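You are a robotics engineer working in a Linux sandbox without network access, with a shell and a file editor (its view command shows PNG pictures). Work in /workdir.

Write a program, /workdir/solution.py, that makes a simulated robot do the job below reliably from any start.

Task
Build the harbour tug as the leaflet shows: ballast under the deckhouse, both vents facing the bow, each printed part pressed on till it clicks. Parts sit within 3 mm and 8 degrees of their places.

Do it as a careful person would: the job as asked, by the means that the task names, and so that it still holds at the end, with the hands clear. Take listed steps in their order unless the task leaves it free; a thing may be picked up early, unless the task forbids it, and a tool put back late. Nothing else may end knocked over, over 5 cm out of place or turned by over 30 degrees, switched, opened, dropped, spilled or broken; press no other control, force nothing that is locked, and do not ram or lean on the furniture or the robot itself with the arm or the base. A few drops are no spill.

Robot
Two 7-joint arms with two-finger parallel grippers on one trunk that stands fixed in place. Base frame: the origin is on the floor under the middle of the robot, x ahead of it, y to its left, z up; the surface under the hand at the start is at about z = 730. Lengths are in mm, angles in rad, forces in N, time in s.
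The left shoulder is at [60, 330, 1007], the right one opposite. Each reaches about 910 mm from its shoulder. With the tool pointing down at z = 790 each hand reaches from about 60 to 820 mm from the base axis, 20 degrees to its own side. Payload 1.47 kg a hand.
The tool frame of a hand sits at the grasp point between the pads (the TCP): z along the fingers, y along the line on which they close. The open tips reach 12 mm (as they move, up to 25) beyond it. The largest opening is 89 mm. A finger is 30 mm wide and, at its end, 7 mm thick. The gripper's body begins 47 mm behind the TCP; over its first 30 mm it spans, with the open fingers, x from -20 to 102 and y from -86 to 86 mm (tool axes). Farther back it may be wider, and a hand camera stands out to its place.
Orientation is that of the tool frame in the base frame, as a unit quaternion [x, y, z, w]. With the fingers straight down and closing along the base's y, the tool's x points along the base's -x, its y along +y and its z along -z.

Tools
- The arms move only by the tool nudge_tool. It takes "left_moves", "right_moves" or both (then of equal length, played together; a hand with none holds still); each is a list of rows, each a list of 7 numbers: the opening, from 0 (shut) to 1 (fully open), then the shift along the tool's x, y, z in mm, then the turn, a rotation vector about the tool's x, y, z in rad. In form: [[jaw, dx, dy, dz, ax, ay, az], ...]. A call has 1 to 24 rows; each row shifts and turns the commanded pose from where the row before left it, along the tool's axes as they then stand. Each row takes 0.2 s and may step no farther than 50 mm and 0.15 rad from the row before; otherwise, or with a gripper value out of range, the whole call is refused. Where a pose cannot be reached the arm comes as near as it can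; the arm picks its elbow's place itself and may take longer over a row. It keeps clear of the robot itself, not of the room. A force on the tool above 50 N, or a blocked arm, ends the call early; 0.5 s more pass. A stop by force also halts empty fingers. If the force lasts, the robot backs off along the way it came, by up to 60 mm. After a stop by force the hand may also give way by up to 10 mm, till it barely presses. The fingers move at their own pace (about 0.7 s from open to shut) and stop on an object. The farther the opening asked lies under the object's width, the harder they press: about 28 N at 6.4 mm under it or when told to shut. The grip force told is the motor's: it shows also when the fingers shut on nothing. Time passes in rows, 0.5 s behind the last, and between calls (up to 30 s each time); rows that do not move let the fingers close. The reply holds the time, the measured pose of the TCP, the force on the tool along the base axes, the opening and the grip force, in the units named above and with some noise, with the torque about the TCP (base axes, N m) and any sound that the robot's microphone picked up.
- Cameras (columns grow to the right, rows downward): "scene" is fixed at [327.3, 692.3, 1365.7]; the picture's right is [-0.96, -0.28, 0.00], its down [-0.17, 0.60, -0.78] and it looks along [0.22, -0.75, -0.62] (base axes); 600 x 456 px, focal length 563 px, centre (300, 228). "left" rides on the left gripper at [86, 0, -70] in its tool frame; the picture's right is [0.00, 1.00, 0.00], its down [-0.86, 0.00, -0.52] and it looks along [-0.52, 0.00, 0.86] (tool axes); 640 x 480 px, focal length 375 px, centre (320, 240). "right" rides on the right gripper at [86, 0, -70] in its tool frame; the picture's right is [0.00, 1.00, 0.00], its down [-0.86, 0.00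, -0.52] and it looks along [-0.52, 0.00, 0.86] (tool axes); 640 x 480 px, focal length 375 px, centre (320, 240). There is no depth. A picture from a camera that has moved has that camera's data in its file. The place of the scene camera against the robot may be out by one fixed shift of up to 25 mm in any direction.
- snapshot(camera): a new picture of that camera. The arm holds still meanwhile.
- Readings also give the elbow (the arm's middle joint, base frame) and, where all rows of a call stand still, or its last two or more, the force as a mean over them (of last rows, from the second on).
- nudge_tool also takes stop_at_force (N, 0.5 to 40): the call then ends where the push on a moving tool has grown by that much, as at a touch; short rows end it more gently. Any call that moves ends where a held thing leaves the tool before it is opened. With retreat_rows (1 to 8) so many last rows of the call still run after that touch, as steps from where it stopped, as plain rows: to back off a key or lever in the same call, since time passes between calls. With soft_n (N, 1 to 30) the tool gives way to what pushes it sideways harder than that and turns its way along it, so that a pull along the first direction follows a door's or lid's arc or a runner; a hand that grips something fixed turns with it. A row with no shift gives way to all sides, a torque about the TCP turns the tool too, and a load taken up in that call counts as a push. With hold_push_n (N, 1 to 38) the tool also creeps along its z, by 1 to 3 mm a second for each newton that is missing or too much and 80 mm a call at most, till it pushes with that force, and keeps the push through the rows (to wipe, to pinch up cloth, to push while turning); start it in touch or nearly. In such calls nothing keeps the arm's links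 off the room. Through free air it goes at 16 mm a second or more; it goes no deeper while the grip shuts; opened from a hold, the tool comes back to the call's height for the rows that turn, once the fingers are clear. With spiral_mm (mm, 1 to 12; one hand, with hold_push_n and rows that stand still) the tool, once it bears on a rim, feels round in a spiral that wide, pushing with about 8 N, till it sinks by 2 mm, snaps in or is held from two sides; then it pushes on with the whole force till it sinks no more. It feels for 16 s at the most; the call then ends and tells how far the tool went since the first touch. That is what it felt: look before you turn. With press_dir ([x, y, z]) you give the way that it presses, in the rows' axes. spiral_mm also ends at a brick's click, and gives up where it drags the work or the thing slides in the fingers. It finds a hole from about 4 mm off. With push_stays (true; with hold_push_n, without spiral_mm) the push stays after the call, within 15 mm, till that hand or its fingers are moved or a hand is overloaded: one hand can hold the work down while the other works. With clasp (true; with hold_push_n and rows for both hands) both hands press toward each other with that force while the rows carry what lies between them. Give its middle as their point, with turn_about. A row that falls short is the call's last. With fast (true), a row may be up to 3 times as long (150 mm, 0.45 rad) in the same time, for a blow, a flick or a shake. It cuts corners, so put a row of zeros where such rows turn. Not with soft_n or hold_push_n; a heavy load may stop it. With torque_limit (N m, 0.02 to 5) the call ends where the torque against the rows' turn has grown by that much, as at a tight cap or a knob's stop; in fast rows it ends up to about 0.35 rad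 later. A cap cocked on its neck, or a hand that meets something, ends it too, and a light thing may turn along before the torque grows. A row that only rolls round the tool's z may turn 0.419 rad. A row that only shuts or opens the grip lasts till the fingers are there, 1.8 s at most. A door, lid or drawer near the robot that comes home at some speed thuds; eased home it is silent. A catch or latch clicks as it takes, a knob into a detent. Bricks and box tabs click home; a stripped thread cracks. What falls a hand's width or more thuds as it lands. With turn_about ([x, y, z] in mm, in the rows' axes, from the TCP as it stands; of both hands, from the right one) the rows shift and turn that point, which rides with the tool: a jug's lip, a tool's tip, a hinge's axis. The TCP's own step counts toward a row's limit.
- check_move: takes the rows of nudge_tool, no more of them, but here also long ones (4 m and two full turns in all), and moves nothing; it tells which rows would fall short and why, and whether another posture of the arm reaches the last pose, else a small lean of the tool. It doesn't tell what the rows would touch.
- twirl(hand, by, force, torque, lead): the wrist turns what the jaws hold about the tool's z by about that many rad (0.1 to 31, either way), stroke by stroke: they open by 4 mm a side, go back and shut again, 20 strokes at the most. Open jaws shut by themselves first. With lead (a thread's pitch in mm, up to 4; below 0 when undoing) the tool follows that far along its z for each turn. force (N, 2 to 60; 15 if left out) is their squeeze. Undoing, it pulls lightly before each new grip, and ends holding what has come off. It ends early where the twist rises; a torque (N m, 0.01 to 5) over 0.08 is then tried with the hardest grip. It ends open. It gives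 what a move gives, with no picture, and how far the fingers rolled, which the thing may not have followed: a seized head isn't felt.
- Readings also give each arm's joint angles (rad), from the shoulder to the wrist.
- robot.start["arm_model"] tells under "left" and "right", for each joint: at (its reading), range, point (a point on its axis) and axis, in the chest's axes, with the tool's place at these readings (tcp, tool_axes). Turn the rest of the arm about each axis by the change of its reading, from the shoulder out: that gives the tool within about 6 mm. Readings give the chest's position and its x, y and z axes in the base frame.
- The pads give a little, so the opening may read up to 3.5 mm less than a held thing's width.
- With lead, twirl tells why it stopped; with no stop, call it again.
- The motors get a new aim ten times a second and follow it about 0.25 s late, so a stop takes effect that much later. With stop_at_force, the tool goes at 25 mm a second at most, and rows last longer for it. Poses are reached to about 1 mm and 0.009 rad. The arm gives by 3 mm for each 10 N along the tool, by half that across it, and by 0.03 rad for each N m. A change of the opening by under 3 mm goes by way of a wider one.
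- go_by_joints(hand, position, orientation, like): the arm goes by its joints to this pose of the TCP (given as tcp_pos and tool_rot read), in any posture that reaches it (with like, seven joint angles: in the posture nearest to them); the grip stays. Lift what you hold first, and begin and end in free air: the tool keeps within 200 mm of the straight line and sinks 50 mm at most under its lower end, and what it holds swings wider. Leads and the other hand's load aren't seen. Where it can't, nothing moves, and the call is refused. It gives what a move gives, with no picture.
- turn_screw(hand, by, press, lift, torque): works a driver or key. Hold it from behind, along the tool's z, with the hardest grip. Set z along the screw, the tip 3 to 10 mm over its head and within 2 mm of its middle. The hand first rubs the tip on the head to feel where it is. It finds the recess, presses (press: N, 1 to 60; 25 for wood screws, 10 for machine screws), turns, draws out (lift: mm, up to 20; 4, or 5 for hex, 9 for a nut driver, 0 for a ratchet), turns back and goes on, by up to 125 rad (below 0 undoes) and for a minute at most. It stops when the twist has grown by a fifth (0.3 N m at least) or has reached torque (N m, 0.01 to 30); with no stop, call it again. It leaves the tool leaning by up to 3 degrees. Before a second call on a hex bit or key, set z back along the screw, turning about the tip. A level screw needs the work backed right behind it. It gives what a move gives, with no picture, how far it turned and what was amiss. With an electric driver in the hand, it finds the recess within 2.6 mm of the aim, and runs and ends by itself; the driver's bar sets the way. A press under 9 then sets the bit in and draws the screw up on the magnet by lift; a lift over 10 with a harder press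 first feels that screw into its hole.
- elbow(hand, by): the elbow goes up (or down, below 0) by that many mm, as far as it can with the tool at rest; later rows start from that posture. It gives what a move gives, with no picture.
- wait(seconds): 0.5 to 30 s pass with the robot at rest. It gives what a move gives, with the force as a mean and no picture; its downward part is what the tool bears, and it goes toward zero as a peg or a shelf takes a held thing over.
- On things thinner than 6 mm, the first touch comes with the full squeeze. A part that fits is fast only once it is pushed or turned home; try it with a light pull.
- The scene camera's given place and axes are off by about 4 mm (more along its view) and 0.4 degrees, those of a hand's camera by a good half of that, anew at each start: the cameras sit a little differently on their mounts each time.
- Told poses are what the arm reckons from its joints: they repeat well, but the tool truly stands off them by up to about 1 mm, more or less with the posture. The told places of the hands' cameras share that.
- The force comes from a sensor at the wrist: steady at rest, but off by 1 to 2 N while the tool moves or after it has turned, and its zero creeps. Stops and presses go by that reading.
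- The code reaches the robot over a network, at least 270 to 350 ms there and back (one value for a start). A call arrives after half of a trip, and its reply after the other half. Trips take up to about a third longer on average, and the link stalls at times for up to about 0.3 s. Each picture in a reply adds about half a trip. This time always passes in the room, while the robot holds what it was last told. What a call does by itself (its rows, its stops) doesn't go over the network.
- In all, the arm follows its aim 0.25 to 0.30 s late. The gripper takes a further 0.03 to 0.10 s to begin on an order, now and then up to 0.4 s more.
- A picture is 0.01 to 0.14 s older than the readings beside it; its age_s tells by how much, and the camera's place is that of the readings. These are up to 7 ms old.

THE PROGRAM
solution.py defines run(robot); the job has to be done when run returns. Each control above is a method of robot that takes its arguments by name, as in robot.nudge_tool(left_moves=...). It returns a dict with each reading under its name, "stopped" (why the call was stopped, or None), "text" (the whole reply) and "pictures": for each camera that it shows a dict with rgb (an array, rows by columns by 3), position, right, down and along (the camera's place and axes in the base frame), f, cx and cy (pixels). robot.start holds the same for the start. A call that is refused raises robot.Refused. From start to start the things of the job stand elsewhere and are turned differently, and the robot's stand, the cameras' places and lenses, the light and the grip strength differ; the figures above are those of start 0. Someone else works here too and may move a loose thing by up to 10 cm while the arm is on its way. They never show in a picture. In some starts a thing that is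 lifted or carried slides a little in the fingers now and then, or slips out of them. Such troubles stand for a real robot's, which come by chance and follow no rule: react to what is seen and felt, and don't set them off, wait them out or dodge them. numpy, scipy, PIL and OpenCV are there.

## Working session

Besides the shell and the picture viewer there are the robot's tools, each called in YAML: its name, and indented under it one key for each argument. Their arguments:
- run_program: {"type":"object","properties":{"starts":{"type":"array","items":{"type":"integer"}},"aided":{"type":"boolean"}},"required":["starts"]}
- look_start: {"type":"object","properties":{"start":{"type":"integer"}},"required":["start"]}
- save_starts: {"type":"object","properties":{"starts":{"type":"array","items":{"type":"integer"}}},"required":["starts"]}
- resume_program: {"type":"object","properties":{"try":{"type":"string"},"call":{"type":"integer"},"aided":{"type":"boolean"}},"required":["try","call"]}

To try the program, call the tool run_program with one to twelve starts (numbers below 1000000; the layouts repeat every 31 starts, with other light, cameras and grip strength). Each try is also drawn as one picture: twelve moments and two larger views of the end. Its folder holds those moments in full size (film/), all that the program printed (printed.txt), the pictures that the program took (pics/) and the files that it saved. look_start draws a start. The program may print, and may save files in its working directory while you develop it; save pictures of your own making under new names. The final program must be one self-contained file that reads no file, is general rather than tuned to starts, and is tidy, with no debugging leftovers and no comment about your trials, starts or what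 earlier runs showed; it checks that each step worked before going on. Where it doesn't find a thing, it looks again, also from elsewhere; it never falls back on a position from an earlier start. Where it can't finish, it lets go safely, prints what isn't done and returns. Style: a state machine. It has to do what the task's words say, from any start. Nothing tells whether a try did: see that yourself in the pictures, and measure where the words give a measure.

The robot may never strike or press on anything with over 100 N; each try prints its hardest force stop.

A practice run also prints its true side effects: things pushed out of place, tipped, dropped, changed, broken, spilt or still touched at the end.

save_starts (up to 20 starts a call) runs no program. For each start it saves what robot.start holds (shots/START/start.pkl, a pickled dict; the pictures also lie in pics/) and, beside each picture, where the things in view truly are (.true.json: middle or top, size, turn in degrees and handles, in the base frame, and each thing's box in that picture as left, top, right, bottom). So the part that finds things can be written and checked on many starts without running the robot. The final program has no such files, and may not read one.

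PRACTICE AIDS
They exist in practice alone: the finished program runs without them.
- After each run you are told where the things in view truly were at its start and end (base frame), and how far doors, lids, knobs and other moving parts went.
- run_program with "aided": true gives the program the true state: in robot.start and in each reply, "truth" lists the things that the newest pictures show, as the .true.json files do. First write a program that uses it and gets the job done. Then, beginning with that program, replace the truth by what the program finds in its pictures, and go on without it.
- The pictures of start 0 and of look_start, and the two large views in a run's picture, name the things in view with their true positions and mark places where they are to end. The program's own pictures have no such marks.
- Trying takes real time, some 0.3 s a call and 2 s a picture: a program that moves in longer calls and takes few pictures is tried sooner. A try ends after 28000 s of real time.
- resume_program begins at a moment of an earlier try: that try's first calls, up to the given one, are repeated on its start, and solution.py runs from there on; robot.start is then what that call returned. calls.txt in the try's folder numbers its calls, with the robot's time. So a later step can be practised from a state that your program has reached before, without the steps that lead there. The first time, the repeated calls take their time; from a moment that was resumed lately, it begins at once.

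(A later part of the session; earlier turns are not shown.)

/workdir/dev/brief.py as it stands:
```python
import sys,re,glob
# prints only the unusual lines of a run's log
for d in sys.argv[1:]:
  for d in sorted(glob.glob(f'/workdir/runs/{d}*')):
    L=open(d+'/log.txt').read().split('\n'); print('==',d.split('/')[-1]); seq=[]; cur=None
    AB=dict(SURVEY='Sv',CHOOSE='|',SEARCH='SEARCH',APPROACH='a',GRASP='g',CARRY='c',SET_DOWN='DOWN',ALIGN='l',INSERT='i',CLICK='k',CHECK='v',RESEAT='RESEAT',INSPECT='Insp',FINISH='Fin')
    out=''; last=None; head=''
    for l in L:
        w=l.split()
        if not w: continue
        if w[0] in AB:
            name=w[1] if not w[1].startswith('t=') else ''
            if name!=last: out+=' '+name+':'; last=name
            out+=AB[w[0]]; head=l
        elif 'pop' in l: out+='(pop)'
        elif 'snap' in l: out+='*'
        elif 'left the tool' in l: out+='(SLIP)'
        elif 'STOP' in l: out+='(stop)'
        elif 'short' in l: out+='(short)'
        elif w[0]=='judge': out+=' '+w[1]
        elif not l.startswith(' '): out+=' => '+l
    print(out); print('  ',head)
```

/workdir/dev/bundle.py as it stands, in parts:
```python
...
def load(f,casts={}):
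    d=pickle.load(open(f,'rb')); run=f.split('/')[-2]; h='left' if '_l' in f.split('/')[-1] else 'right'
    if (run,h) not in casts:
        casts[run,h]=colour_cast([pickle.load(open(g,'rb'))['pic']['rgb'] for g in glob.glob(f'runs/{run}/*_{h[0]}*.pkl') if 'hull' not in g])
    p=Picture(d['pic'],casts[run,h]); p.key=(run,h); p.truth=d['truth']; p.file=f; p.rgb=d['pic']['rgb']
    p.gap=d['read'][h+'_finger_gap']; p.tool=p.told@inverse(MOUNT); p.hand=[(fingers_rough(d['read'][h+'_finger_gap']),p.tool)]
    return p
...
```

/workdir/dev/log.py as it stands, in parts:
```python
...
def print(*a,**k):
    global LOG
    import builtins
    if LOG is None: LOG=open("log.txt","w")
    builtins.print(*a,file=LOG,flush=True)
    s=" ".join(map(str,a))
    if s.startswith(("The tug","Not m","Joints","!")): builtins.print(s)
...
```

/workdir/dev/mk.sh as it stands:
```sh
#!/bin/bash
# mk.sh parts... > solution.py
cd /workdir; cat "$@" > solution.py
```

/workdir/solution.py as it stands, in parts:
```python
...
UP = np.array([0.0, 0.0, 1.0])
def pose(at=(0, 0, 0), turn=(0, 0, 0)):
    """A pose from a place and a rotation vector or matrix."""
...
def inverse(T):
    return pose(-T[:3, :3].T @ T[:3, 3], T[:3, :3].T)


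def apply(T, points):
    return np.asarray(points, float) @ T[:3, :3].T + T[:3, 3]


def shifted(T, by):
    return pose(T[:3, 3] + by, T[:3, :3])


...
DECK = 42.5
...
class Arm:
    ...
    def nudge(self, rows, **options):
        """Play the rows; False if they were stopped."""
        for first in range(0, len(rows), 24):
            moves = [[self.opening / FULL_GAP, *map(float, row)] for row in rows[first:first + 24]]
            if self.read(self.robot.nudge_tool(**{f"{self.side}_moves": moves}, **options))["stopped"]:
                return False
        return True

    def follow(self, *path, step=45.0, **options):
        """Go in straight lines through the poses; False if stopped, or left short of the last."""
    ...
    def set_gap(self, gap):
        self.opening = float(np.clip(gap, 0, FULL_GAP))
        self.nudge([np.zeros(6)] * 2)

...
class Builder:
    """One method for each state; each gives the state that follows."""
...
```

run_program:
  starts: [222,229,246,217,228,232,236,218]

```text
start 222: the program ran to its end; ended at 1387 s after 805 calls; force stops 0; side effects: none; picture: runs/034_start222/film.png
truly, at the start (base frame, mm): tug hull middle [686.0, 132.0, 757.0], turned -89.0 degrees; ballast block middle [573.0, 293.0, 739.0], turned 166.0 degrees; deckhouse middle [850.0, 450.0, 747.0], turned -43.0 degrees; towing winch middle [797.0, 138.0, 744.0], turned -131.0 degrees; towing bollard middle [677.0, 420.0, 743.0], turned -30.0 degrees; life raft middle [673.0, 507.0, 742.0], turned 170.0 degrees; anchor windlass middle [555.0, 48.0, 741.0], turned 124.0 degrees; tug funnel middle [586.0, 249.0, 750.0], turned -167.0 degrees; tug funnel middle [610.0, -117.0, 750.0], turned -94.0 degrees; cowl vent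 middle [707.0, -141.0, 744.0], turned -82.0 degrees; cowl vent middle [499.0, 29.0, 744.0], turned -15.0 degrees; wheelhouse middle [524.0, 141.0, 744.0], turned -91.0 degrees; wheelhouse roof middle [550.0, -89.0, 739.0], turned 133.0 degrees; lamp mast middle [791.0, -126.0, 757.0], turned 120.0 degrees; corner post middle [586.0, -369.0, 766.0], turned 82.0 degrees; corner post middle [580.0, -431.0, 766.0], turned -96.0 degrees
truly, at the end (base frame, mm): tug hull middle [686.0, 132.0, 757.0], turned -88.0 degrees; deckhouse middle [687.0, 112.0, 789.0], turned -88.0 degrees; towing winch middle [684.0, 194.0, 787.0], turned 92.0 degrees; towing bollard middle [684.0, 228.0, 785.0], turned 92.0 degrees; life raft middle [683.0, 259.0, 784.0], turned 92.0 degrees; anchor windlass middle [689.0, 30.0, 784.0], turned 92.0 degrees; tug funnel middle [699.0, 153.0, 818.0], turned -156.0 degrees; tug funnel middle [671.0, 152.0, 818.0], turned -52.0 degrees; cowl vent middle [670.0, 120.0, 812.0], turned -88.0 degrees; cowl vent middle [702.0, 121.0, 812.0], turned -88.0 degrees; wheelhouse middle [688.0, 80.0, 813.0], turned 92.0 degrees; wheelhouse roof middle [688.0, 80.0, 831.0], turned -88.0 degrees; lamp mast middle [688.0, 80.0, 859.0], turned 120.0 degrees; corner post middle [580.0, -555.0, 766.0], turned -82.0 degrees
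The tug is built.

start 229: the program ran to its end; ended at 1033 s after 646 calls; force stops 0; side effects: none; picture: runs/034_start229/film.png
truly, at the start (base frame, mm): tug hull middle [637.0, 84.0, 757.0], turned -99.0 degrees; ballast block middle [745.0, 484.0, 739.0], turned -171.0 degrees; deckhouse middle [494.0, 333.0, 747.0], turned 16.0 degrees; towing winch middle [655.0, 365.0, 744.0], turned 108.0 degrees; towing bollard middle [764.0, 156.0, 743.0], turned 112.0 degrees; life raft middle [424.0, 47.0, 742.0], turned -149.0 degrees; anchor windlass middle [423.0, -52.0, 741.0], turned -26.0 degrees; tug funnel middle [556.0, -223.0, 750.0], turned 155.0 degrees; tug funnel middle [627.0, -342.0, 750.0], turned 72.0 degrees; cowl vent middle [744.0, -270.0, 744.0], turned 170.0 degrees; cowl vent middle [499.0, -130.0, 744.0], turned 172.0 degrees; wheelhouse middle [602.0, -134.0, 744.0], turned -50.0 degrees; wheelhouse roof middle [364.0, -149.0, 739.0], turned -75.0 degrees; lamp mast middle [518.0, -45.0, 757.0], turned -116.0 degrees; corner post middle [536.0, -419.0, 766.0], turned 82.0 degrees; corner post middle [530.0, -481.0, 766.0], turned -96.0 degrees
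truly, at the end (base frame, mm): tug hull middle [637.0, 84.0, 757.0], turned -99.0 degrees; deckhouse middle [634.0, 64.0, 789.0], turned -98.0 degrees; towing winch middle [646.0, 145.0, 787.0], turned -98.0 degrees; towing bollard middle [651.0, 179.0, 785.0], turned 82.0 degrees; life raft middle [656.0, 209.0, 784.0], turned -98.0 degrees; tug funnel middle [654.0, 103.0, 818.0], turned 84.0 degrees; tug funnel middle [626.0, 107.0, 818.0], turned 178.0 degrees; cowl vent middle [620.0, 75.0, 812.0], turned -98.0 degrees; cowl vent middle [651.0, 71.0, 812.0], turned -99.0 degrees; wheelhouse middle [629.0, 32.0, 813.0], turned 82.0 degrees; wheelhouse roof middle [629.0, 32.0, 831.0], turned 82.0 degrees; lamp mast middle [629.0, 32.0, 859.0], turned 27.0 degrees; corner post middle [530.0, -605.0, 766.0], turned -82.0 degrees; corner post middle [536.0, -543.0, 766.0], turned 10.0 degrees; corner post middle [530.0, -481.0, 766.0], turned -96.0 degrees; corner post middle [536.0, -419.0, 766.0], turned 82.0 degrees
The tug is built.

start 246: the program ran to its end; ended at 979 s after 639 calls; force stops 0; side effects: none; picture: runs/034_start246/film.png
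truly, at the start (base frame, mm): tug hull middle [613.0, -77.0, 757.0], turned 99.0 degrees; ballast block middle [505.0, 156.0, 739.0], turned -157.0 degrees; deckhouse middle [447.0, 364.0, 747.0], turned -53.0 degrees; towing winch middle [697.0, 176.0, 744.0], turned -147.0 degrees; towing bollard middle [646.0, 294.0, 743.0], turned -76.0 degrees; life raft middle [696.0, 418.0, 742.0], turned -67.0 degrees; anchor windlass middle [725.0, -177.0, 741.0], turned 177.0 degrees; tug funnel middle [707.0, -308.0, 750.0], turned -32.0 degrees; tug funnel middle [739.0, 28.0, 750.0], turned -138.0 degrees; cowl vent middle [559.0, 211.0, 744.0], turned 49.0 degrees; cowl vent middle [791.0, 231.0, 744.0], turned -5.0 degrees; wheelhouse middle [420.0, -4.0, 744.0], turned -69.0 degrees; wheelhouse roof middle [744.0, -248.0, 739.0], turned 54.0 degrees; lamp mast middle [639.0, -280.0, 757.0], turned 36.0 degrees; corner post middle [536.0, -469.0, 766.0], turned 82.0 degrees; corner post middle [530.0, -531.0, 766.0], turned -96.0 degrees
truly, at the end (base frame, mm): tug hull middle [613.0, -77.0, 757.0], turned 98.0 degrees; deckhouse middle [610.0, -57.0, 789.0], turned 99.0 degrees; towing winch middle [622.0, -139.0, 787.0], turned 98.0 degrees; towing bollard middle [627.0, -172.0, 785.0], turned 99.0 degrees; life raft middle [632.0, -203.0, 784.0], turned 99.0 degrees; anchor windlass middle [598.0, 24.0, 784.0], turned -82.0 degrees; tug funnel middle [602.0, -100.0, 818.0], turned 160.0 degrees; tug funnel middle [630.0, -96.0, 818.0], turned -96.0 degrees; cowl vent middle [596.0, -69.0, 812.0], turned 99.0 degrees; cowl vent middle [627.0, -64.0, 812.0], turned 98.0 degrees; wheelhouse middle [605.0, -26.0, 813.0], turned -81.0 degrees; wheelhouse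 roof middle [605.0, -26.0, 831.0], turned -81.0 degrees; lamp mast middle [605.0, -26.0, 859.0], turned 72.0 degrees; corner post middle [530.0, -655.0, 766.0], turned -82.0 degrees; corner post middle [536.0, -593.0, 766.0], turned 10.0 degrees; corner post middle [530.0, -531.0, 766.0], turned -96.0 degrees
The tug is built.

start 217: the program ran to its end; ended at 1548 s after 852 calls; force stops 0; side effects: none; picture: runs/034_start217/film.png
truly, at the start (base frame, mm): tug hull middle [618.0, 8.0, 757.0], turned -91.0 degrees; ballast block middle [404.0, 119.0, 739.0], turned -113.0 degrees; deckhouse middle [458.0, 22.0, 747.0], turned 160.0 degrees; towing winch middle [523.0, 310.0, 744.0], turned -49.0 degrees; towing bollard middle [531.0, 206.0, 743.0], turned -114.0 degrees; life raft middle [706.0, 256.0, 742.0], turned 150.0 degrees; anchor windlass middle [452.0, -268.0, 741.0], turned 0.0 degrees; tug funnel middle [728.0, -207.0, 750.0], turned -152.0 degrees; tug funnel middle [706.0, -430.0, 750.0], turned 106.0 degrees; cowl vent middle [680.0, 203.0, 744.0], turned 139.0 degrees; cowl vent middle [764.0, 77.0, 744.0], turned 67.0 degrees; wheelhouse middle [743.0, -45.0, 744.0], turned 58.0 degrees; wheelhouse roof middle [508.0, -227.0, 739.0], turned -92.0 degrees; lamp mast middle [468.0, -157.0, 757.0], turned -13.0 degrees; corner post middle [536.0, -519.0, 766.0], turned 82.0 degrees
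truly, at the end (base frame, mm): tug hull middle [617.0, 8.0, 757.0], turned -91.0 degrees; deckhouse middle [617.0, -12.0, 789.0], turned -91.0 degrees; towing winch middle [618.0, 70.0, 787.0], turned 90.0 degrees; towing bollard middle [618.0, 104.0, 785.0], turned 90.0 degrees; life raft middle [619.0, 135.0, 784.0], turned 89.0 degrees; anchor windlass middle [617.0, -94.0, 784.0], turned -91.0 degrees; tug funnel middle [604.0, 29.0, 818.0], turned -32.0 degrees; tug funnel middle [632.0, 29.0, 818.0], turned -116.0 degrees; cowl vent middle [601.0, -3.0, 812.0], turned -91.0 degrees; cowl vent middle [633.0, -3.0, 812.0], turned -91.0 degrees; wheelhouse middle [617.0, -44.0, 813.0], turned 89.0 degrees; wheelhouse roof middle [617.0, -44.0, 831.0], turned 90.0 degrees; lamp mast middle [617.0, -44.0, 859.0], turned -157.0 degrees; corner post middle [530.0, -581.0, 766.0], turned -96.0 degrees; corner post middle [536.0, -643.0, 766.0], turned 10.0 degrees; corner post middle [536.0, -519.0, 766.0], turned 82.0 degrees
The tug is built.

start 228: the program ran to its end; ended at 932 s after 590 calls; force stops 0; side effects: none; picture: runs/034_start228/film.png
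truly, at the start (base frame, mm): tug hull middle [432.0, 53.0, 757.0], turned -83.0 degrees; ballast block middle [732.0, 330.0, 739.0], turned 120.0 degrees; deckhouse middle [546.0, 425.0, 747.0], turned -153.0 degrees; towing winch middle [555.0, 135.0, 744.0], turned -80.0 degrees; towing bollard middle [619.0, 190.0, 743.0], turned -40.0 degrees; life raft middle [621.0, -68.0, 742.0], turned 26.0 degrees; anchor windlass middle [770.0, -192.0, 741.0], turned 24.0 degrees; tug funnel middle [683.0, -67.0, 750.0], turned 79.0 degrees; tug funnel middle [465.0, -186.0, 750.0], turned -12.0 degrees; cowl vent middle [572.0, -145.0, 744.0], turned -138.0 degrees; cowl vent middle [595.0, -224.0, 744.0], turned 6.0 degrees; wheelhouse middle [672.0, -189.0, 744.0], turned 46.0 degrees; wheelhouse roof middle [882.0, -169.0, 739.0], turned -81.0 degrees; lamp mast middle [626.0, -292.0, 757.0], turned 24.0 degrees; corner post middle [536.0, -419.0, 766.0], turned 82.0 degrees; corner post middle [530.0, -481.0, 766.0], turned -96.0 degrees
truly, at the end (base frame, mm): tug hull middle [432.0, 53.0, 757.0], turned -83.0 degrees; deckhouse middle [434.0, 33.0, 789.0], turned -83.0 degrees; towing winch middle [425.0, 115.0, 787.0], turned 97.0 degrees; towing bollard middle [421.0, 149.0, 785.0], turned 97.0 degrees; life raft middle [417.0, 179.0, 784.0], turned -83.0 degrees; tug funnel middle [443.0, 76.0, 818.0], turned -32.0 degrees; tug funnel middle [415.0, 72.0, 818.0], turned 88.0 degrees; cowl vent middle [449.0, 44.0, 812.0], turned -83.0 degrees; wheelhouse middle [438.0, 2.0, 813.0], turned 97.0 degrees; wheelhouse roof middle [438.0, 2.0, 831.0], turned -83.0 degrees; lamp mast middle [438.0, 2.0, 859.0], turned -104.0 degrees; corner post middle [530.0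, -605.0, 766.0], turned -82.0 degrees; corner post middle [536.0, -543.0, 766.0], turned 10.0 degrees; corner post middle [530.0, -481.0, 766.0], turned -96.0 degrees; corner post middle [536.0, -419.0, 766.0], turned 82.0 degrees
The tug is built.

start 232: the program ran to its end; ended at 892 s after 584 calls; force stops 0; side effects: none; picture: runs/034_start232/film.png
truly, at the start (base frame, mm): tug hull middle [634.0, -35.0, 757.0], turned -92.0 degrees; ballast block middle [413.0, 291.0, 739.0], turned 75.0 degrees; deckhouse middle [618.0, 338.0, 747.0], turned 2.0 degrees; towing winch middle [686.0, 175.0, 744.0], turned -59.0 degrees; towing bollard middle [726.0, 268.0, 743.0], turned 70.0 degrees; life raft middle [439.0, -3.0, 742.0], turned 96.0 degrees; anchor windlass middle [730.0, -331.0, 741.0], turned 134.0 degrees; tug funnel middle [541.0, -309.0, 750.0], turned 115.0 degrees; tug funnel middle [514.0, 85.0, 750.0], turned -72.0 degrees; cowl vent middle [385.0, -141.0, 744.0], turned -42.0 degrees; cowl vent middle [737.0, 174.0, 744.0], turned 171.0 degrees; wheelhouse middle [521.0, -246.0, 744.0], turned 74.0 degrees; wheelhouse roof middle [639.0, -396.0, 739.0], turned -3.0 degrees; lamp mast middle [521.0, -64.0, 757.0], turned -76.0 degrees; corner post middle [536.0, -519.0, 766.0], turned 82.0 degrees
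truly, at the end (base frame, mm): tug hull middle [634.0, -35.0, 757.0], turned -92.0 degrees; deckhouse middle [633.0, -55.0, 789.0], turned -92.0 degrees; towing winch middle [636.0, 27.0, 787.0], turned 88.0 degrees; towing bollard middle [637.0, 61.0, 785.0], turned -92.0 degrees; life raft middle [638.0, 92.0, 784.0], turned 88.0 degrees; anchor windlass middle [630.0, -137.0, 784.0], turned 87.0 degrees; tug funnel middle [621.0, -13.0, 818.0], turned -120.0 degrees; tug funnel middle [649.0, -14.0, 818.0], turned 84.0 degrees; cowl vent middle [649.0, -46.0, 812.0], turned -91.0 degrees; cowl vent middle [617.0, -45.0, 812.0], turned -92.0 degrees; wheelhouse middle [632.0, -87.0, 813.0], turned -92.0 degrees; wheelhouse roof middle [632.0, -87.0, 831.0], turned 87.0 degrees; lamp mast middle [632.0, -87.0, 859.0], turned -10.0 degrees; clouded film middle [575.0, 580.0, 740.0], turned 0.0 degrees
The tug is built.

start 236: the program ran to its end; ended at 1769 s after 1093 calls; force stops 0; side effects: none; picture: runs/034_start236/film.png
truly, at the start (base frame, mm): tug hull middle [570.0, 168.0, 757.0], turned -92.0 degrees; ballast block middle [425.0, 254.0, 739.0], turned 175.0 degrees; deckhouse middle [730.0, 166.0, 747.0], turned -17.0 degrees; towing winch middle [747.0, 306.0, 744.0], turned 62.0 degrees; towing bollard middle [634.0, 446.0, 743.0], turned -20.0 degrees; life raft middle [746.0, 479.0, 742.0], turned 49.0 degrees; anchor windlass middle [790.0, 68.0, 741.0], turned -38.0 degrees; tug funnel middle [458.0, 143.0, 750.0], turned 95.0 degrees; tug funnel middle [443.0, -20.0, 750.0], turned -53.0 degrees; cowl vent middle [684.0, -198.0, 744.0], turned 160.0 degrees; cowl vent middle [767.0, -82.0, 744.0], turned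 127.0 degrees; wheelhouse middle [698.0, 61.0, 744.0], turned -20.0 degrees; wheelhouse roof middle [397.0, 111.0, 739.0], turned 87.0 degrees; lamp mast middle [484.0, -239.0, 757.0], turned -134.0 degrees; corner post middle [536.0, -319.0, 766.0], turned 82.0 degrees; corner post middle [530.0, -381.0, 766.0], turned -96.0 degrees
truly, at the end (base frame, mm): tug hull middle [569.0, 168.0, 757.0], turned -92.0 degrees; deckhouse middle [569.0, 148.0, 789.0], turned -92.0 degrees; towing winch middle [571.0, 230.0, 787.0], turned -92.0 degrees; towing bollard middle [573.0, 264.0, 785.0], turned 88.0 degrees; life raft middle [574.0, 295.0, 784.0], turned 88.0 degrees; anchor windlass middle [566.0, 66.0, 784.0], turned 87.0 degrees; tug funnel middle [556.0, 189.0, 818.0], turned -114.0 degrees; tug funnel middle [584.0, 188.0, 818.0], turned -13.0 degrees; cowl vent middle [585.0, 156.0, 812.0], turned -92.0 degrees; cowl vent middle [553.0, 157.0, 812.0], turned -92.0 degrees; wheelhouse middle [567.0, 116.0, 813.0], turned 88.0 degrees; wheelhouse roof middle [567.0, 116.0, 831.0], turned -92.0 degrees; lamp mast middle [567.0, 116.0, 859.0], turned 111.0 degrees; corner post middle [530.0, -505.0, 766.0], turned -82.0 degrees; corner post middle [536.0, -443.0, 766.0], turned 10.0 degrees
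Joints not heard to click: 1

start 218: the program ran to its end; ended at 1980 s after 1250 calls; force stops 0; side effects: none; picture: runs/034_start218/film.png
truly, at the start (base frame, mm): tug hull middle [626.0, 153.0, 757.0], turned -95.0 degrees; ballast block middle [654.0, 356.0, 739.0], turned -2.0 degrees; deckhouse middle [627.0, 483.0, 747.0], turned -31.0 degrees; towing winch middle [509.0, 344.0, 744.0], turned 130.0 degrees; towing bollard middle [740.0, 388.0, 743.0], turned -9.0 degrees; life raft middle [668.0, -48.0, 742.0], turned -50.0 degrees; anchor windlass middle [736.0, -14.0, 741.0], turned 2.0 degrees; tug funnel middle [801.0, -59.0, 750.0], turned 128.0 degrees; tug funnel middle [540.0, -39.0, 750.0], turned -88.0 degrees; cowl vent middle [555.0, -124.0, 744.0], turned 123.0 degrees; cowl vent middle [728.0, -85.0, 744.0], turned 167.0 degrees; wheelhouse middle [462.0, 132.0, 744.0], turned -107.0 degrees; wheelhouse roof middle [756.0, -225.0, 739.0], turned -45.0 degrees; lamp mast middle [591.0, -58.0, 757.0], turned -68.0 degrees; corner post middle [536.0, -369.0, 766.0], turned 82.0 degrees; corner post middle [530.0, -431.0, 766.0], turned -96.0 degrees
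truly, at the end (base frame, mm): tug hull middle [625.0, 153.0, 757.0], turned -95.0 degrees; deckhouse middle [623.0, 133.0, 789.0], turned -95.0 degrees; towing winch middle [631.0, 215.0, 787.0], turned -95.0 degrees; towing bollard middle [634.0, 249.0, 785.0], turned 85.0 degrees; life raft middle [637.0, 280.0, 784.0], turned -95.0 degrees; tug funnel middle [613.0, 175.0, 818.0], turned 104.0 degrees; tug funnel middle [641.0, 173.0, 818.0], turned 158.0 degrees; cowl vent middle [640.0, 141.0, 812.0], turned -95.0 degrees; cowl vent middle [608.0, 144.0, 812.0], turned -96.0 degrees; wheelhouse middle [620.0, 102.0, 813.0], turned 85.0 degrees
Joints not heard to click: 1
```

```bash
cd /workdir; python dev/brief.py 034
```

```text
== 034_start217
 ballast:Sv|agcliv deckhouse:|agcli*v winch:|agcli*v raft:|agcli*v bollard:|agcli*v windlass:|agcli*v funnel:|agclik*v|agclik*v vent:|agc(SLIP)(short)|SEARCH|agcDOWN|SEARCH|agclik*v|ag(stop)(short)cDOWN|ag|a|SEARCH|agcDOWN|agclik*v wheelhouse:|agclik*v roof:|agclik*v mast:|agclik*v :|Insp 0.51/341 0.44/199 0.51/203 0.27/152 0.51/93 0.45/133 0.50/133 0.50/124 0.50/117 0.37/96 0.78/183 0.50/176|Fin => The tug is built.
   FINISH  t=1536 call=847 pic=122 cpu=431 {'snap': 12}
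== 034_start218
 ballast:Sv|agcliv deckhouse:|agcli*v winch:|agcli*v raft:|agcli*v bollard:|agcli*v windlass:|agclikv|SEARCH|agcDOWN|agcli*v funnel:|agclik*v|agclik*v vent:|agclik*v|agcli(pop)k*v wheelhouse:|RESEAT*|agclik*v roof:|agclik*v mast:|agcli(pop)k*v :|RESEAT|Insp 0.38/455 0.37/130 0.35/189 0.12/150 0.45/161 0.35/129 0.41/120 0.35/155 0.35/151 0.36/113 0.76/193 0.48/176 bollard:|SEARCH|kv :|Fin => Joints not heard to click: 1
   FINISH  t=1966 call=1244 pic=118 cpu=301 {'snap': 13, 'pop': 2}
== 034_start222
 ballast:Sv|SEARCH(short)(short)|agcliv deckhouse:|agcli*v winch:|agcli(SLIP)(short)*|SEARCH|kv raft:|agcli*v bollard:|agcli*v windlass:|agcli*v funnel:|agclik*v|agclik*v vent:|agclik*v|agclik*v wheelhouse:|agclik*v roof:|a|agclik*v mast:|agclik*v :|Insp 0.57/427 0.45/191 0.54/189 0.47/147 0.46/97 0.39/122 0.43/134 0.55/119 0.56/125 0.42/98 0.83/158 0.46/174|Fin => The tug is built.
   FINISH  t=1374 call=800 pic=117 cpu=246 {'snap': 12}
== 034_start228
 ballast:Sv|agcliv deckhouse:|agcli*v winch:|agcli*v raft:|agcli*v bollard:|agcli*v windlass:|agcli*v funnel:|agclik*v|agclik*v vent:|agclik*v|agclik*v wheelhouse:|agclik*v roof:|agclik*v mast:|agclik*v :|Insp 0.57/484 0.44/173 0.41/207 0.45/141 0.41/143 0.48/114 0.42/137 0.57/129 0.55/119 0.36/49 0.74/178 0.54/192|Fin => The tug is built.
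   FINISH  t=916 call=583 pic=88 cpu=117 {'snap': 12}
== 034_start229
 ballast:Sv|agcliv deckhouse:|agcli*v winch:|agcli*v raft:|agcli*v bollard:|agcDOWN|agcli*v windlass:|agcli*v funnel:|agclik*v|agclik*v vent:|agclik*v|agclik*v wheelhouse:|agclik*v roof:|agclik*v mast:|agclik*v :|Insp 0.39/404 0.33/202 0.52/211 0.28/146 0.56/94 0.45/134 0.37/133 0.40/117 0.52/113 0.33/83 0.82/179 0.49/177|Fin => The tug is built.
   FINISH  t=1018 call=639 pic=92 cpu=123 {'snap': 12}
== 034_start232
 ballast:Sv|agcliv deckhouse:|agcli*v winch:|agcli*v raft:|agcli*v bollard:|agcli*v windlass:|agcli*v funnel:|agclik*v|agclik*v vent:|agclik*v|agclik*v wheelhouse:|agclik*v roof:|agclik*v mast:|agclik*v :|Insp 0.52/493 0.49/162 0.35/215 0.38/151 0.41/138 0.44/115 0.37/137 0.48/123 0.48/120 0.25/80 0.80/166 0.46/187|Fin => The tug is built.
   FINISH  t=880 call=579 pic=88 cpu=143 {'snap': 12}
== 034_start236
 ballast:Sv|agcliv deckhouse:|ag|SEARCH|ag|agcli|cDOWN|agcli*v winch:|agcli*v raft:|agcli*v bollard:|agcli*v windlass:|agcli*v funnel:|agclik*v|agclik*v vent:|agclik*v|agcli(pop)k*v wheelhouse:|RESEAT*|agclik*v roof:|agclik*v mast:|agcli(pop)k*v :|RESEAT|Insp 0.38/440 0.43/138 0.49/190 0.49/154 0.32/163 0.40/127 0.41/126 0.39/152 0.37/153 0.42/114 0.82/191 0.56/176|Fin => Joints not heard to click: 1
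   FINISH  t=1756 call=1088 pic=110 cpu=194 {'snap': 13, 'pop': 2}
== 034_start246
 ballast:Sv|agcliv deckhouse:|agcli*v winch:|agcli*v raft:|agcli*v bollard:|agcli*v windlass:|agcli*v funnel:|agclik*v|agclik*v vent:|agclik*v|agcDOWN|agclik*v wheelhouse:|agclik*v roof:|agclik*v mast:|agclik*v :|Insp 0.44/397 0.53/195 0.46/200 0.32/145 0.51/85 0.40/135 0.38/136 0.47/107 0.51/116 0.14/71 0.76/158 0.46/173|Fin => The tug is built.
   FINISH  t=964 call=632 pic=92 cpu=138 {'snap': 12}
```

```bash
cd /workdir; for r in 218 236; do echo == $r; sed -n '/^APPROACH roof/,$p' runs/034_start$r/log.txt | grep -v "swing\|judge" | cut -c1-190 | head -90; done
```

```text
== 218
APPROACH roof t=1100 call=673 pic=90 cpu=180 {'snap': 11, 'pop': 1}
      move right 46 mounts cost 1.8 at [ 755.6 -223.4  755.6] tilt 0 grasp [ 0.   0.  25.6] [ 0.  0. -1.] up [0. 0. 1.] 
      refit roof [-1.1  0.8  0.   0.   0.  -1.1] 0.58/165
      refit roof [-0.3  0.   0.   0.   0.   0.5] 0.63/230
GRASP roof t=1136 call=692 pic=92 cpu=182 {'snap': 11, 'pop': 1}
      refit roof [ 0.9 -0.   0.   0.   0.  -0.1] 0.56/247
CARRY roof t=1143 call=696 pic=93 cpu=182 {'snap': 11, 'pop': 1}
      move right 46 mounts cost 1.8 at [ 755.9 -224.9  756.2] tilt 0 grasp [-0.8  0.  26.2] [ 0.  0. -1.] up [0. 0. 1.] 
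ALIGN roof t=1156 call=703 pic=93 cpu=182 {'snap': 11, 'pop': 1}
      hold [ 0.6 -0.1  0.8  0.2 -1.2  0.2] ['0.68', '0.77', '0.77'] True 46.0
      hull [-0.1 -0.6 -1.  -0.2 -0.1 -0.3] 0.78/389 True
      hold [-0.3  0.2 -0.1  0.1  0.5  0.1] ['0.71', '0.79', '0.78'] True 46.0
      hull [ 0.1  0.3 -0.1 -0.1  0.   0. ] 0.77/339 True
INSERT roof t=1160 call=707 pic=95 cpu=183 {'snap': 11, 'pop': 1}
      press [-0.1 -0.6 -6.8] over floor -1.5 [-0.4 -0.3  1.5]
CLICK roof t=1170 call=714 pic=95 cpu=183 {'snap': 11, 'pop': 1}
       ['heard: snap'] [-0.9 -0.9  2.5]
      press [ 0.7  0.5 -5.6] over floor 5.6 [-0.6 -1.2  2.3]
CHECK roof t=1187 call=727 pic=95 cpu=183 {'snap': 12, 'pop': 1}
      hull [-0.2 -0.3  0.1 -0.1 -0.   0.1] 0.73/313 True
      refit roof [-0.4 -0.   0.9  0.4  0.4  0.8] 0.80/161
CHOOSE mast t=1188 call=729 pic=96 cpu=185 {'snap': 12, 'pop': 1}
APPROACH mast t=1188 call=729 pic=96 cpu=185 {'snap': 12, 'pop': 1}
      move left 15 mounts cost 1.1 at [591.3 -57.4 758.9] tilt 0 grasp [ 0.   0.  28.9] [ 0.  0. -1.] up [0. 0. 1.] 
      tug 0.32/671
      refit mast [ 0.2 -0.3  0.   0.   0.   0. ] 0.55/73
      refit mast [ 0.1 -0.1  0.   0.   0.   0. ] 0.62/90
GRASP mast t=1223 call=747 pic=98 cpu=187 {'snap': 12, 'pop': 1}
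      refit mast [ 0.2 -0.2  0.   0.   0.   0. ] 0.43/164
CARRY mast t=1230 call=751 pic=99 cpu=187 {'snap': 12, 'pop': 1}
      move left 15 mounts cost 1.1 at [591.4 -58.1 759.5] tilt 0 grasp [-0.4 -0.2 29.5] [-0. -0. -1.] up [0. 0. 1.] 
ALIGN mast t=1249 call=760 pic=99 cpu=187 {'snap': 12, 'pop': 1}
      hold [0.1 0.1 0.6 0.3 1.6 0. ] ['0.71', '0.71', '0.71'] True 14.8
      hull [ 0.1  0.2  0.7  0.4 -0.1  0.2] 0.73/507 True
      hold [ 0.   0.1 -0.1 -0.   0.2  0. ] ['0.70', '0.70', '0.71'] True 14.8
      hull [ 0.1  0.2  0.2  0.  -0.   0. ] 0.73/501 True
INSERT mast t=1253 call=764 pic=101 cpu=188 {'snap': 12, 'pop': 1}
       ['heard: pop'] [-0.1 -1.8 -0.2]
      press [ 1.1  0.2 -9.1] over floor -0.1 [ 0.2 -0.6  0.3]
CLICK mast t=1266 call=775 pic=101 cpu=188 {'snap': 12, 'pop': 2}
       ['heard: snap'] [ 0.7 -1.   1.1]
      press [-0.1  0.4 -4. ] over floor 6.4 [ 0.  -0.1  1.1]
CHECK mast t=1279 call=785 pic=101 cpu=189 {'snap': 13, 'pop': 2}
      hull [-0.3  0.  -0.5 -0.2  0.1 -0.2] 0.69/537 True
      refit mast [-0.   0.4  0.4 -0.3  1.  -0. ] 0.63/118
CHOOSE  t=1280 call=787 pic=102 cpu=189 {'snap': 13, 'pop': 2}
RESEAT  t=1280 call=787 pic=102 cpu=189 {'snap': 13, 'pop': 2}
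      hull [ 1.3  0.1  1.2 -0.1 -0.7  0.4] 0.68/850 True
      press [ 0.  -0.1 -0.1] over floor 4.7 [-3.3  1.   9.8]
      press [ 0.3 -0.2 -4.6] over floor 5.1 [-0.5 -0.3  3.6]
      press [-0.2 -0.2 -5.3] over floor 4.9 [-2.1  1.4  4.9]
      press [ 0.5 -0.5 -4.6] over floor 4.0 [-1.3  0.1  4.2]
      press [ 0.  -0.2 -5.3] over floor 4.2 [-0.5  0.1  2.9]
      press [-0.2  0.2 -8.2] over floor 2.5 [-0.7  0.3  3.5]
      press [ 0.2 -0.2 -4.2] over floor 5.0 [-1.2  0.   4. ]
      press [-0.2  0.1 -5.4] over floor 4.8 [-1.   0.1  4. ]
      press [ 0.  -0.4 -5.1] over floor 4.6 [-1.3 -0.1  3.9]
      press [ 0.1 -0.4 -5.4] over floor 4.3 [-0.8  0.2  4.1]
      press [ 0.  -0.1 -6.5] over floor 4.2 [-1.3  0.5  4.4]
      hull [-0.2 -0.6 -0.2 -0.   0.  -0.1] 0.66/833 True
      press [0. 0. 0.] over floor 4.5 [-3.7  1.5  8.5]
      hull [ 0.3  0.4 -0.1  0.1 -0.2  0. ] 0.61/730 True
      press [0. 0. 0.] over floor 4.2 [-1.6  0.6  8.4]
      press [ 0.3  0.  -5.1] over floor 5.4 [-0.7 -0.2  6.4]
      press [ 0.3 -0.6 -5.5] over floor 5.4 [-1.9 -0.6  6.4]
      press [ 0.4 -0.1 -6.3] over floor 4.2 [-2.   0.8  6.5]
      press [ 0.6  0.  -5.7] over floor 4.5 [-1.2  0.4  6.4]
      press [ 0.5 -0.9 -7.1] over floor 2.7 [-0.9 -0.1  6.4]
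      press [ 0.1 -0.2 -4. ] over floor 5.2 [-1.   1.4  6.3]
      press [ 0.   0.  -4.4] over floor 5.1 [-1.2  0.7  7.1]
      press [ 0.1 -0.4 -4.9] over floor 4.8 [-2.8  0.7  6.9]
      press [ 0.5  0.  -4.7] over floor 5.1 [-3.1  0.9  7.7]
      press [-0.5  0.2 -5.3] over floor 4.8 [-2.3 -0.2  7.7]
      hull [-0.4  0.   0.2  0.1  0.2 -0. ] 0.65/838 True
      press [0. 0. 0.] over floor 3.7 [-3.2  0.3  8.7]
CHOOSE  t=1782 call=1173 pic=106 cpu=201 {'snap': 13, 'pop': 2}
INSPECT  t=1782 call=1173 pic=106 cpu=201 {'snap': 13, 'pop': 2}
CHOOSE bollard t=1796 call=1181 pic=108 cpu=202 {'snap': 13, 'pop': 2}
SEARCH bollard t=1796 call=1181 pic=108 cpu=202 {'snap': 13, 'pop': 2}
      tug 0.42/1253
      find bollard ([638.0, 245.0, 778.0], [-2.0, -5.0, -9.0]) 0.16/131 9s pic 110 truth []
      find bollard ([634.0, 247.0, 785.0], [-0.0, -1.0, 10.0]) 0.23/222 41s pic 113 truth []
      find bollard ([633.0, 248.0, 787.0], [0.0, 0.0, 10.0]) 0.33/77 6s pic 114 truth []
      find bollard ([634.0, 248.0, 786.0], [0.0, 0.0, 10.0]) 0.31/226 39s pic 117 truth []
CHOOSE bollard t=1910 call=1224 pic=117 cpu=299 {'snap': 13, 'pop': 2}
CLICK bollard t=1910 call=1224 pic=117 cpu=299 {'snap': 13, 'pop': 2}
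      press [-0.4 -0.7 -5.3] over floor 4.7 [-1.5  0.1  7.2]
CHECK bollard t=1965 call=1242 pic=117 cpu=299 {'snap': 13, 'pop': 2}
      hull [-0.7  0.1 -0.9 -0.2  0.5 -0. ] 0.63/528 True
      refit bollard [ 0.5 -0.2 -0.3  0.2 -1.  -2.1] 0.42/148
== 236
APPROACH roof t=1060 call=600 pic=92 cpu=173 {'snap': 11, 'pop': 1}
      move right 42 mounts cost 1.1 at [397.2 110.8 756.1] tilt 0 grasp [ 0.   0.  26.1] [ 0.  0. -1.] up [0. 0. 1.] 
      tug 0.20/200
      refit roof [-0.6  0.5  0.   0.   0.   0.2] 0.80/161
      refit roof [-0.  -0.3  0.   0.   0.   0.3] 0.79/219
GRASP roof t=1099 call=619 pic=94 cpu=175 {'snap': 11, 'pop': 1}
      refit roof [0.  0.2 0.  0.  0.  0. ] 0.74/238
CARRY roof t=1106 call=623 pic=95 cpu=176 {'snap': 11, 'pop': 1}
      move right 42 mounts cost 1.1 at [397.  110.2 756. ] tilt 0 grasp [ 0.  -0.2 26. ] [ 0. -0. -1.] up [0. 0. 1.] 
ALIGN roof t=1118 call=629 pic=95 cpu=176 {'snap': 11, 'pop': 1}
      hold [-0.2 -0.   0.2 -0.3 -0.5 -0.2] ['0.66', '0.66', '0.63'] True 42.0
      hull [ 0.6 -0.4 -1.6 -0.2 -0.1  0.1] 0.72/673 True
      hold [-0.1 -0.  -0.  -0.5  0.2 -0.3] ['0.75', '0.75', '0.74'] True 42.0
      hull [-0.1 -0.2 -0.2  0.1 -0.   0.1] 0.73/620 True
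INSERT roof t=1123 call=633 pic=97 cpu=177 {'snap': 11, 'pop': 1}
      press [-0.1 -0.2 -5.3] over floor -0.6 [-0.2  0.   0. ]
CLICK roof t=1131 call=640 pic=97 cpu=177 {'snap': 11, 'pop': 1}
       ['heard: snap'] [ 0.9 -1.3  1.8]
      press [ 0.4  0.  -2.6] over floor 6.5 [-0.7 -0.1  3. ]
CHECK roof t=1146 call=650 pic=97 cpu=177 {'snap': 12, 'pop': 1}
      hull [-0.2  0.3  0.  -0.2  0.2 -0.1] 0.74/717 True
      refit roof [-0.1  0.6  1.4  1.6 -0.4  0.3] 0.74/173
CHOOSE mast t=1147 call=652 pic=98 cpu=179 {'snap': 12, 'pop': 1}
APPROACH mast t=1147 call=652 pic=98 cpu=179 {'snap': 12, 'pop': 1}
      move right 15 mounts cost 1.1 at [ 483.5 -239.6  758.9] tilt 0 grasp [ 0.   0.  28.9] [ 0.  0. -1.] up [0. 0. 1.] 
      refit mast [0.1 0.7 0.  0.  0.  0. ] 0.60/73
      refit mast [0.1 0.2 0.  0.  0.  0. ] 0.53/85
GRASP mast t=1164 call=662 pic=100 cpu=180 {'snap': 12, 'pop': 1}
      refit mast [-0.1  0.2  0.   0.   0.   0. ] 0.22/161
CARRY mast t=1172 call=666 pic=101 cpu=180 {'snap': 12, 'pop': 1}
      move right 15 mounts cost 1.1 at [ 483.5 -238.   758.4] tilt 0 grasp [ 0.   0.5 28.4] [-0. -0. -1.] up [0. 0. 1.] 
ALIGN mast t=1188 call=675 pic=101 cpu=180 {'snap': 12, 'pop': 1}
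      hold [ 0.  -0.2  1.7  1.   0.2  0. ] ['0.23', '0.62', '0.62'] True 14.8
      hull [ 0.1  0.8 -0.   0.7 -0.   0.3] 0.78/716 True
      hold [-0.1  0.2 -0.9 -0.3 -0.6 -0. ] ['0.50', '0.60', '0.59'] True 14.8
      hull [-0.1 -0.1 -0.1  0.2  0.1  0. ] 0.77/700 True
INSERT mast t=1194 call=679 pic=103 cpu=181 {'snap': 12, 'pop': 1}
       ['heard: pop'] [0.1 1.3 1. ]
      press [ 0.7  0.  -9. ] over floor 0.2 [0.7 0.2 1.8]
CLICK mast t=1206 call=688 pic=103 cpu=181 {'snap': 12, 'pop': 2}
       ['heard: snap'] [-0.4  0.9  1.1]
      press [-0.4 -0.1 -2.9] over floor 7.7 [0.  0.  0.5]
CHECK mast t=1217 call=696 pic=103 cpu=182 {'snap': 13, 'pop': 2}
      hull [ 0.3  0.1  0.9  0.1 -0.1 -0.2] 0.78/753 True
      refit mast [ 0.1  0.2  0.4 -1.4  0.4 -0. ] 0.58/111
CHOOSE  t=1219 call=698 pic=104 cpu=182 {'snap': 13, 'pop': 2}
RESEAT  t=1219 call=698 pic=104 cpu=182 {'snap': 13, 'pop': 2}
      hull [-0.   0.1  0.8 -0.2 -1.1 -0.3] 0.68/538 True
      press [ 0.1  0.  -0.1] over floor 4.0 [-2.5  1.4  8.7]
      press [ 0.3 -0.3 -4.2] over floor 5.6 [0.  0.  3.9]
      press [-0.4 -0.1 -3.8] over floor 5.6 [-0.8 -0.7  4. ]
      press [ 0.4  0.  -5.7] over floor 4.6 [-1.1  0.2  3.4]
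      press [ 0.  -0.1 -5.1] over floor 4.5 [-0.7  0.3  4.6]
      press [ 0.9 -0.7 -6.9] over floor 2.5 [-0.5  0.   3.7]
      press [ 0.2  0.  -4.7] over floor 5.2 [-0.5  0.5  3.6]
      press [-0.1  0.2 -4.1] over floor 5.7 [ 0.5 -1.3  2.7]
      press [-0.3 -0.1 -4.6] over floor 5.4 [-0.1  0.6  2.9]
      press [ 0.3  0.  -3.3] over floor 5.8 [-0.5  0.1  2.7]
      press [ 0.4  0.  -4.2] over floor 5.5 [-1.   0.3  4.1]
      hull [ 0.3 -0.2  0.3 -0.  -0.1 -0.1] 0.72/551 True
      press [-0.1 -0.1 -4. ] over floor -0.3 [ 0.1 -0.3  8. ]
      hull [-0.3  0.1 -0.2  0.  -0.1 -0. ] 0.65/532 True
      press [ 0.   0.  -0.1] over floor 5.0 [-3.1  0.   8.4]
      press [ 0.6  0.1 -3.9] over floor 5.1 [-1.5 -0.2  6.8]
      press [ 0.7 -1.4 -5.7] over floor 5.0 [-0.8 -0.6  6.6]
      press [ 0.4 -0.3 -6.2] over floor 4.3 [-2.3  0.5  6.1]
      press [ 0.2 -0.2 -5.3] over floor 4.5 [-1.8  0.3  6.4]
      press [ 1.4 -0.9 -7.6] over floor 1.6 [ 0.2 -0.3  6.9]
      press [-0.1  0.1 -5.3] over floor 5.4 [-0.7  1.   6.8]
      press [ 0.1 -0.6 -4.9] over floor 5.2 [-1.8 -0.6  6.2]
      press [ 0.4  0.  -4.9] over floor 5.3 [-2.2  0.5  6.3]
      press [ 0.7  0.7 -3.7] over floor 5.7 [-1.3 -0.9  6.7]
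      press [ 0.  -0.4 -4.7] over floor 5.7 [-1.6  0.   6.2]
      hull [ 0.   0.1  0.4 -0.3  0.3  0.2] 0.74/550 True
      press [ 0.1 -0.1 -0.2] over floor 4.6 [-3.   1.   8.4]
CHOOSE  t=1734 call=1076 pic=108 cpu=193 {'snap': 13, 'pop': 2}
INSPECT  t=1734 call=1076 pic=108 cpu=193 {'snap': 13, 'pop': 2}
CHOOSE  t=1756 call=1088 pic=110 cpu=194 {'snap': 13, 'pop': 2}
FINISH  t=1756 call=1088 pic=110 cpu=194 {'snap': 13, 'pop': 2}
Joints not heard to click: 1
```

```bash
cd /workdir; ls runs/034_start236 | grep -v state_; cat runs/034_start236/printed.txt | head; grep -h "heard" runs/0*/log.txt | sed 's/\] \[.*//' | sort | uniq -c; sed -n 676,700p runs/034_start236/calls.txt; ls runs/034_start236/film
```

```text
calls.txt
film
film.png
log.txt
pics
printed.txt
solution.py
Joints not heard to click: 1
     14        ['heard: pop'
      2        ['heard: pop, pop'
    219        ['heard: snap'
      3        ['heard: thud'
      1        ['heard: thud, thud'
      3 Joints not heard to click: 1
676 1188.5 s snapshot
677 1191.1 s nudge_tool
678 1191.5 s snapshot
679 1193.5 s nudge_tool
680 1195.4 s nudge_tool
681 1196.5 s nudge_tool
682 1197.6 s nudge_tool
683 1198.7 s nudge_tool
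684 1199.8 s nudge_tool
685 1201.0 s nudge_tool
686 1202.1 s nudge_tool
687 1204.1 s nudge_tool
688 1205.6 s nudge_tool
689 1207.6 s nudge_tool
690 1209.7 s nudge_tool
691 1211.0 s nudge_tool
692 1212.3 s nudge_tool
693 1213.4 s nudge_tool
694 1214.5 s nudge_tool
695 1215.6 s nudge_tool
696 1216.9 s nudge_tool
697 1219.0 s nudge_tool
698 1219.4 s snapshot
699 1221.7 s nudge_tool
700 1224.6 s nudge_tool
00_0s.png
01_47s.png
02_109s.png
03_172s.png
04_288s.png
05_450s.png
06_616s.png
07_843s.png
08_1039s.png
09_1279s.png
10_1495s.png
11_1769s.png
```

```bash
cd /workdir; for r in 218 236 ; do echo == $r; grep -B8 -A12 "heard: pop" runs/034_start$r/log.txt | grep -v "swing\|judge" | cut -c1-190 | head -21; done
```

```text
== 218
ALIGN vent t=969 call=585 pic=80 cpu=169 {'snap': 8}
      hold [-0.4 -0.5  1.  -0.3  1.3 -0. ] ['0.52', '0.55', '0.39'] True 13.3
      hull [-0.3 -0.7 -0.6  0.2  0.1 -0.1] 0.66/458 True
      hold [ 0.4  0.3 -1.   0.3 -1.3 -0. ] ['0.71', '0.70', '0.70'] True 13.3
      hull [ 0.3  0.4 -0.4  0.2 -0.1 -0.1] 0.70/425 True
INSERT vent t=973 call=589 pic=82 cpu=170 {'snap': 8}
      press [ 0.2 -0.4 -8.3] over floor -0.5 [-0.1  0.   0.1]
       ['heard: pop'] [-0.2  0.1  0. ]
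CLICK vent t=982 call=597 pic=82 cpu=170 {'snap': 8, 'pop': 1}
       ['heard: snap'] [0.  0.2 2.3]
      press [ 0.7  0.2 -3.6] over floor 6.3 [ 0.2 -0.3  2.3]
CHECK vent t=996 call=608 pic=82 cpu=170 {'snap': 9, 'pop': 1}
      hull [-0.1 -0.6  0.1 -0.5  0.2  0.3] 0.71/443 True
      refit vent [-0.1  0.2  0.3  0.9  0.8  1.1] 0.77/80
CHOOSE wheelhouse t=997 call=610 pic=83 cpu=171 {'snap': 9, 'pop': 1}
RESEAT wheelhouse t=997 call=610 pic=83 cpu=171 {'snap': 9, 'pop': 1}
      hull [-0.1  0.9  1.   0.3  0.1 -0. ] 0.68/529 True
       ['heard: snap'] [-0.5 -0.2  0.4]
CHOOSE wheelhouse t=1035 call=629 pic=84 cpu=172 {'snap': 10, 'pop': 1}
--
      move left 15 mounts cost 1.1 at [591.4 -58.1 759.5] tilt 0 grasp [-0.4 -0.2 29.5] [-0. -0. -1.] up [0. 0. 1.] 
== 236
ALIGN vent t=908 call=507 pic=82 cpu=160 {'snap': 8}
      hold [-0.2  0.2  0.3  0.1  1.   0.2] ['0.71', '0.71', '0.71'] True 12.8
      hull [-0.8  0.3  0.8  0.5  0.1 -0.3] 0.66/496 True
      hold [-0.2 -0.2  0.4 -0.1  0.5 -0.1] ['0.75', '0.74', '0.74'] True 12.8
      hull [ 0.1 -0.1  0.1 -0.1  0.  -0.1] 0.62/431 True
INSERT vent t=913 call=511 pic=84 cpu=161 {'snap': 8}
      press [ 0.2  0.7 -7.4] over floor -0.1 [ 0.3 -0.1  0. ]
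       ['heard: pop'] [ 0.7 -1.6  1.4]
CLICK vent t=923 call=519 pic=84 cpu=161 {'snap': 8, 'pop': 1}
       ['heard: snap'] [ 2.3 -1.4  2.7]
      press [ 0.3  0.  -5.7] over floor 4.9 [-0.1 -0.1  2.4]
CHECK vent t=939 call=532 pic=84 cpu=161 {'snap': 9, 'pop': 1}
      hull [ 0.3  0.4 -0.4  0.  -0.5 -0. ] 0.74/425 True
      refit vent [-0.  -0.4  0.3 -2.2  0.9  1. ] 0.58/67
CHOOSE wheelhouse t=940 call=534 pic=85 cpu=162 {'snap': 9, 'pop': 1}
RESEAT wheelhouse t=940 call=534 pic=85 cpu=162 {'snap': 9, 'pop': 1}
      hull [ 0.8 -0.5 -0.7 -0.3  0.1  0.2] 0.68/509 True
       ['heard: snap'] [-3.8 -4.9  3.5]
CHOOSE wheelhouse t=981 call=553 pic=86 cpu=163 {'snap': 10, 'pop': 1}
--
      move right 15 mounts cost 1.1 at [ 483.5 -238.   758.4] tilt 0 grasp [ 0.   0.5 28.4] [-0. -0. -1.] up [0. 0. 1.] 
```

```bash
cd /workdir; cat dev/x_post.py; ls dev/x*.py; cat dev/x7.py | head -60; python -c "
import json,glob
print(json.load(open(glob.glob('shots/0/pics/*scene.true.json')[0]))[:2])"
```

```text
import builtins
def run(robot):
    b=Builder(robot); rng=np.random.default_rng(1)
    np.set_printoptions(suppress=True,precision=2,linewidth=200)
    arm=b.arms[0]; b.arm=arm
    b.travel(arm.parking,70)
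    builtins.print('right park',arm.joints,arm.kinematics.solve([arm.tool])[0][0])
    arm=b.arms[1]; b.arm=arm
    def rep(tag,ok): builtins.print(tag,ok,arm.tool[:3,3].round(),arm.joints,arm.kinematics.solve([arm.tool])[0][0])
    for k in range(5):
        ok=b.travel(arm.parking,70); rep('park',ok)
        for j in range(2):
            while True:
                T=down(rng.uniform(0,6.28),(rng.uniform(350,800),rng.uniform(-200,450),900),rng.uniform(-.5,.5))
                if arm.kinematics.strain(T[None])[0]<0.5: break
            ok=b.travel(T,70); rep('goal',ok)
    r=robot.elbow(hand='left',by=200); arm.read(r); rep('elbow',r['text'][:100])
    q=arm.kinematics.solve([arm.tool])[0][0]
    r=robot.go_by_joints(hand='left',position=arm.tool[:3,3].tolist(),orientation=Rotation.from_matrix(arm.tool[:3,:3]).as_quat().tolist(),like=q.tolist()); arm.read(r); rep('gbj',r['text'][:200])
dev/x1.py
dev/x2.py
dev/x3.py
dev/x4.py
dev/x4h.py
dev/x5.py
dev/x6.py
dev/x7.py
dev/x_cfg.py
dev/x_drop.py
dev/x_post.py

def run(robot):
    b=Builder(robot); restore(b,pickle.load(open('/workdir/runs/021_start8/state_0449.pkl','rb')))
    a=b.arm=b.arms[1]; b.part=[p for p in b.bench.parts if p.kind is VENT][0]; b.part.pose=b.bench.seat(STEPS[9])
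    a.set_gap(19); print('! released',dict(b.sounds))
    b.bench.parts.remove(b.part); b.bench.mounted.append(STEPS[9])
    b.tap(STEPS[8],2.5); print('! vent1',dict(b.sounds))
    b.tap(STEPS[9],7); print('! vent2',dict(b.sounds))
    b.bear_down(STEPS[1]); print('! deckhouse',dict(b.sounds)); b.rise(50)Traceback (most recent call last):
  File "<string>", line 3, in <module>
    print(json.load(open(glob.glob('shots/0/pics/*scene.true.json')[0]))[:2])
          ~~~~~~~~~~~~~~~~~~~~~~~~~~~~~~~~~~~~~~~~~~~~~~~~~~~~~~~~~~~~~~^^^^
KeyError: slice(None, 2, None)
```

```bash
cd /workdir; python -c "
import json,glob
d=json.load(open(glob.glob('shots/0/pics/*scene.true.json')[0])); print(d.keys()); print(str(d)[:700])"; cat > dev/x8.py <<'E'

import builtins
def tell(robot,tag,arm):
    r=robot.snapshot(camera='scene'); T={}
    for t in r['truth']: T.setdefault(t['name'],[]).append(t)
    h=T['tug hull'][0]; H=pose((*h['centre'][:2],730),(0,0,np.radians(h['yaw'])))
    out=[]
    for n in ('deckhouse','wheelhouse','wheelhouse roof','lamp mast','cowl vent','tug funnel'):
        for t in T.get(n,[]): out.append('%s %s'%(n.split()[-1][:4],np.round(apply(inverse(H),t['centre']),2).tolist()))
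    builtins.print(tag,'z%.1f'%arm.tool[2,3],arm.force,dict(arm.sounds),'|',' '.join(out))
    return T
def run(robot):
    b=Builder(robot); a=b.arm=b.arms[0]; a.opening=0
    T=tell(robot,'start',a); builtins.print(T['lamp mast'],T['wheelhouse roof'])
    seat=730+DECK+59+28.4+1.1
    a.follow(shifted(a.tool,UP*-4)); tell(robot,'f',a)
    for k in range(7):
        a.nudge([np.r_[(-1.4*UP)@a.tool[:3,:3],0,0,0]]); tell(robot,'p%d'%k,a)
    a.set_gap(19); tell(robot,'rel',a)
E
cp solution.py /tmp/sol_keep.py; dev/mk.sh src/[a-i]_*.py dev/log.py dev/x8.py
```

```text
dict_keys(['time_s', 'things'])
{'time_s': 0.0, 'things': [{'name': 'tug hull', 'centre': [618.0, 7.0, 757.0], 'size': [324.0, 120.0, 55.0], 'yaw': -91.0, 'tilt': 0, 'foot_top_z': [730.0, 785.0], 'box': [173, 188, 304, 330]}, {'name': 'ballast block', 'centre': [404.0, 119.0, 739.0], 'size': [50.0, 24.0, 18.0], 'yaw': -113.0, 'tilt': 0, 'foot_top_z': [730.0, 748.0], 'box': [336, 309, 368, 343]}, {'name': 'deckhouse', 'centre': [458.0, 22.0, 747.0], 'size': [110.0, 52.0, 34.0], 'yaw': 160.0, 'tilt': 0, 'foot_top_z': [730.0, 764.0], 'box': [297, 249, 369, 303]}, {'name': 'towing winch', 'centre': [523.0, 310.0, 744.0], 'size': [24.0, 38.0, 29.0], 'yaw': -49.0, 'tilt': 0, 'foot_top_z': [730.0, 759.0], 'box': [217, 396, 250, 4
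```

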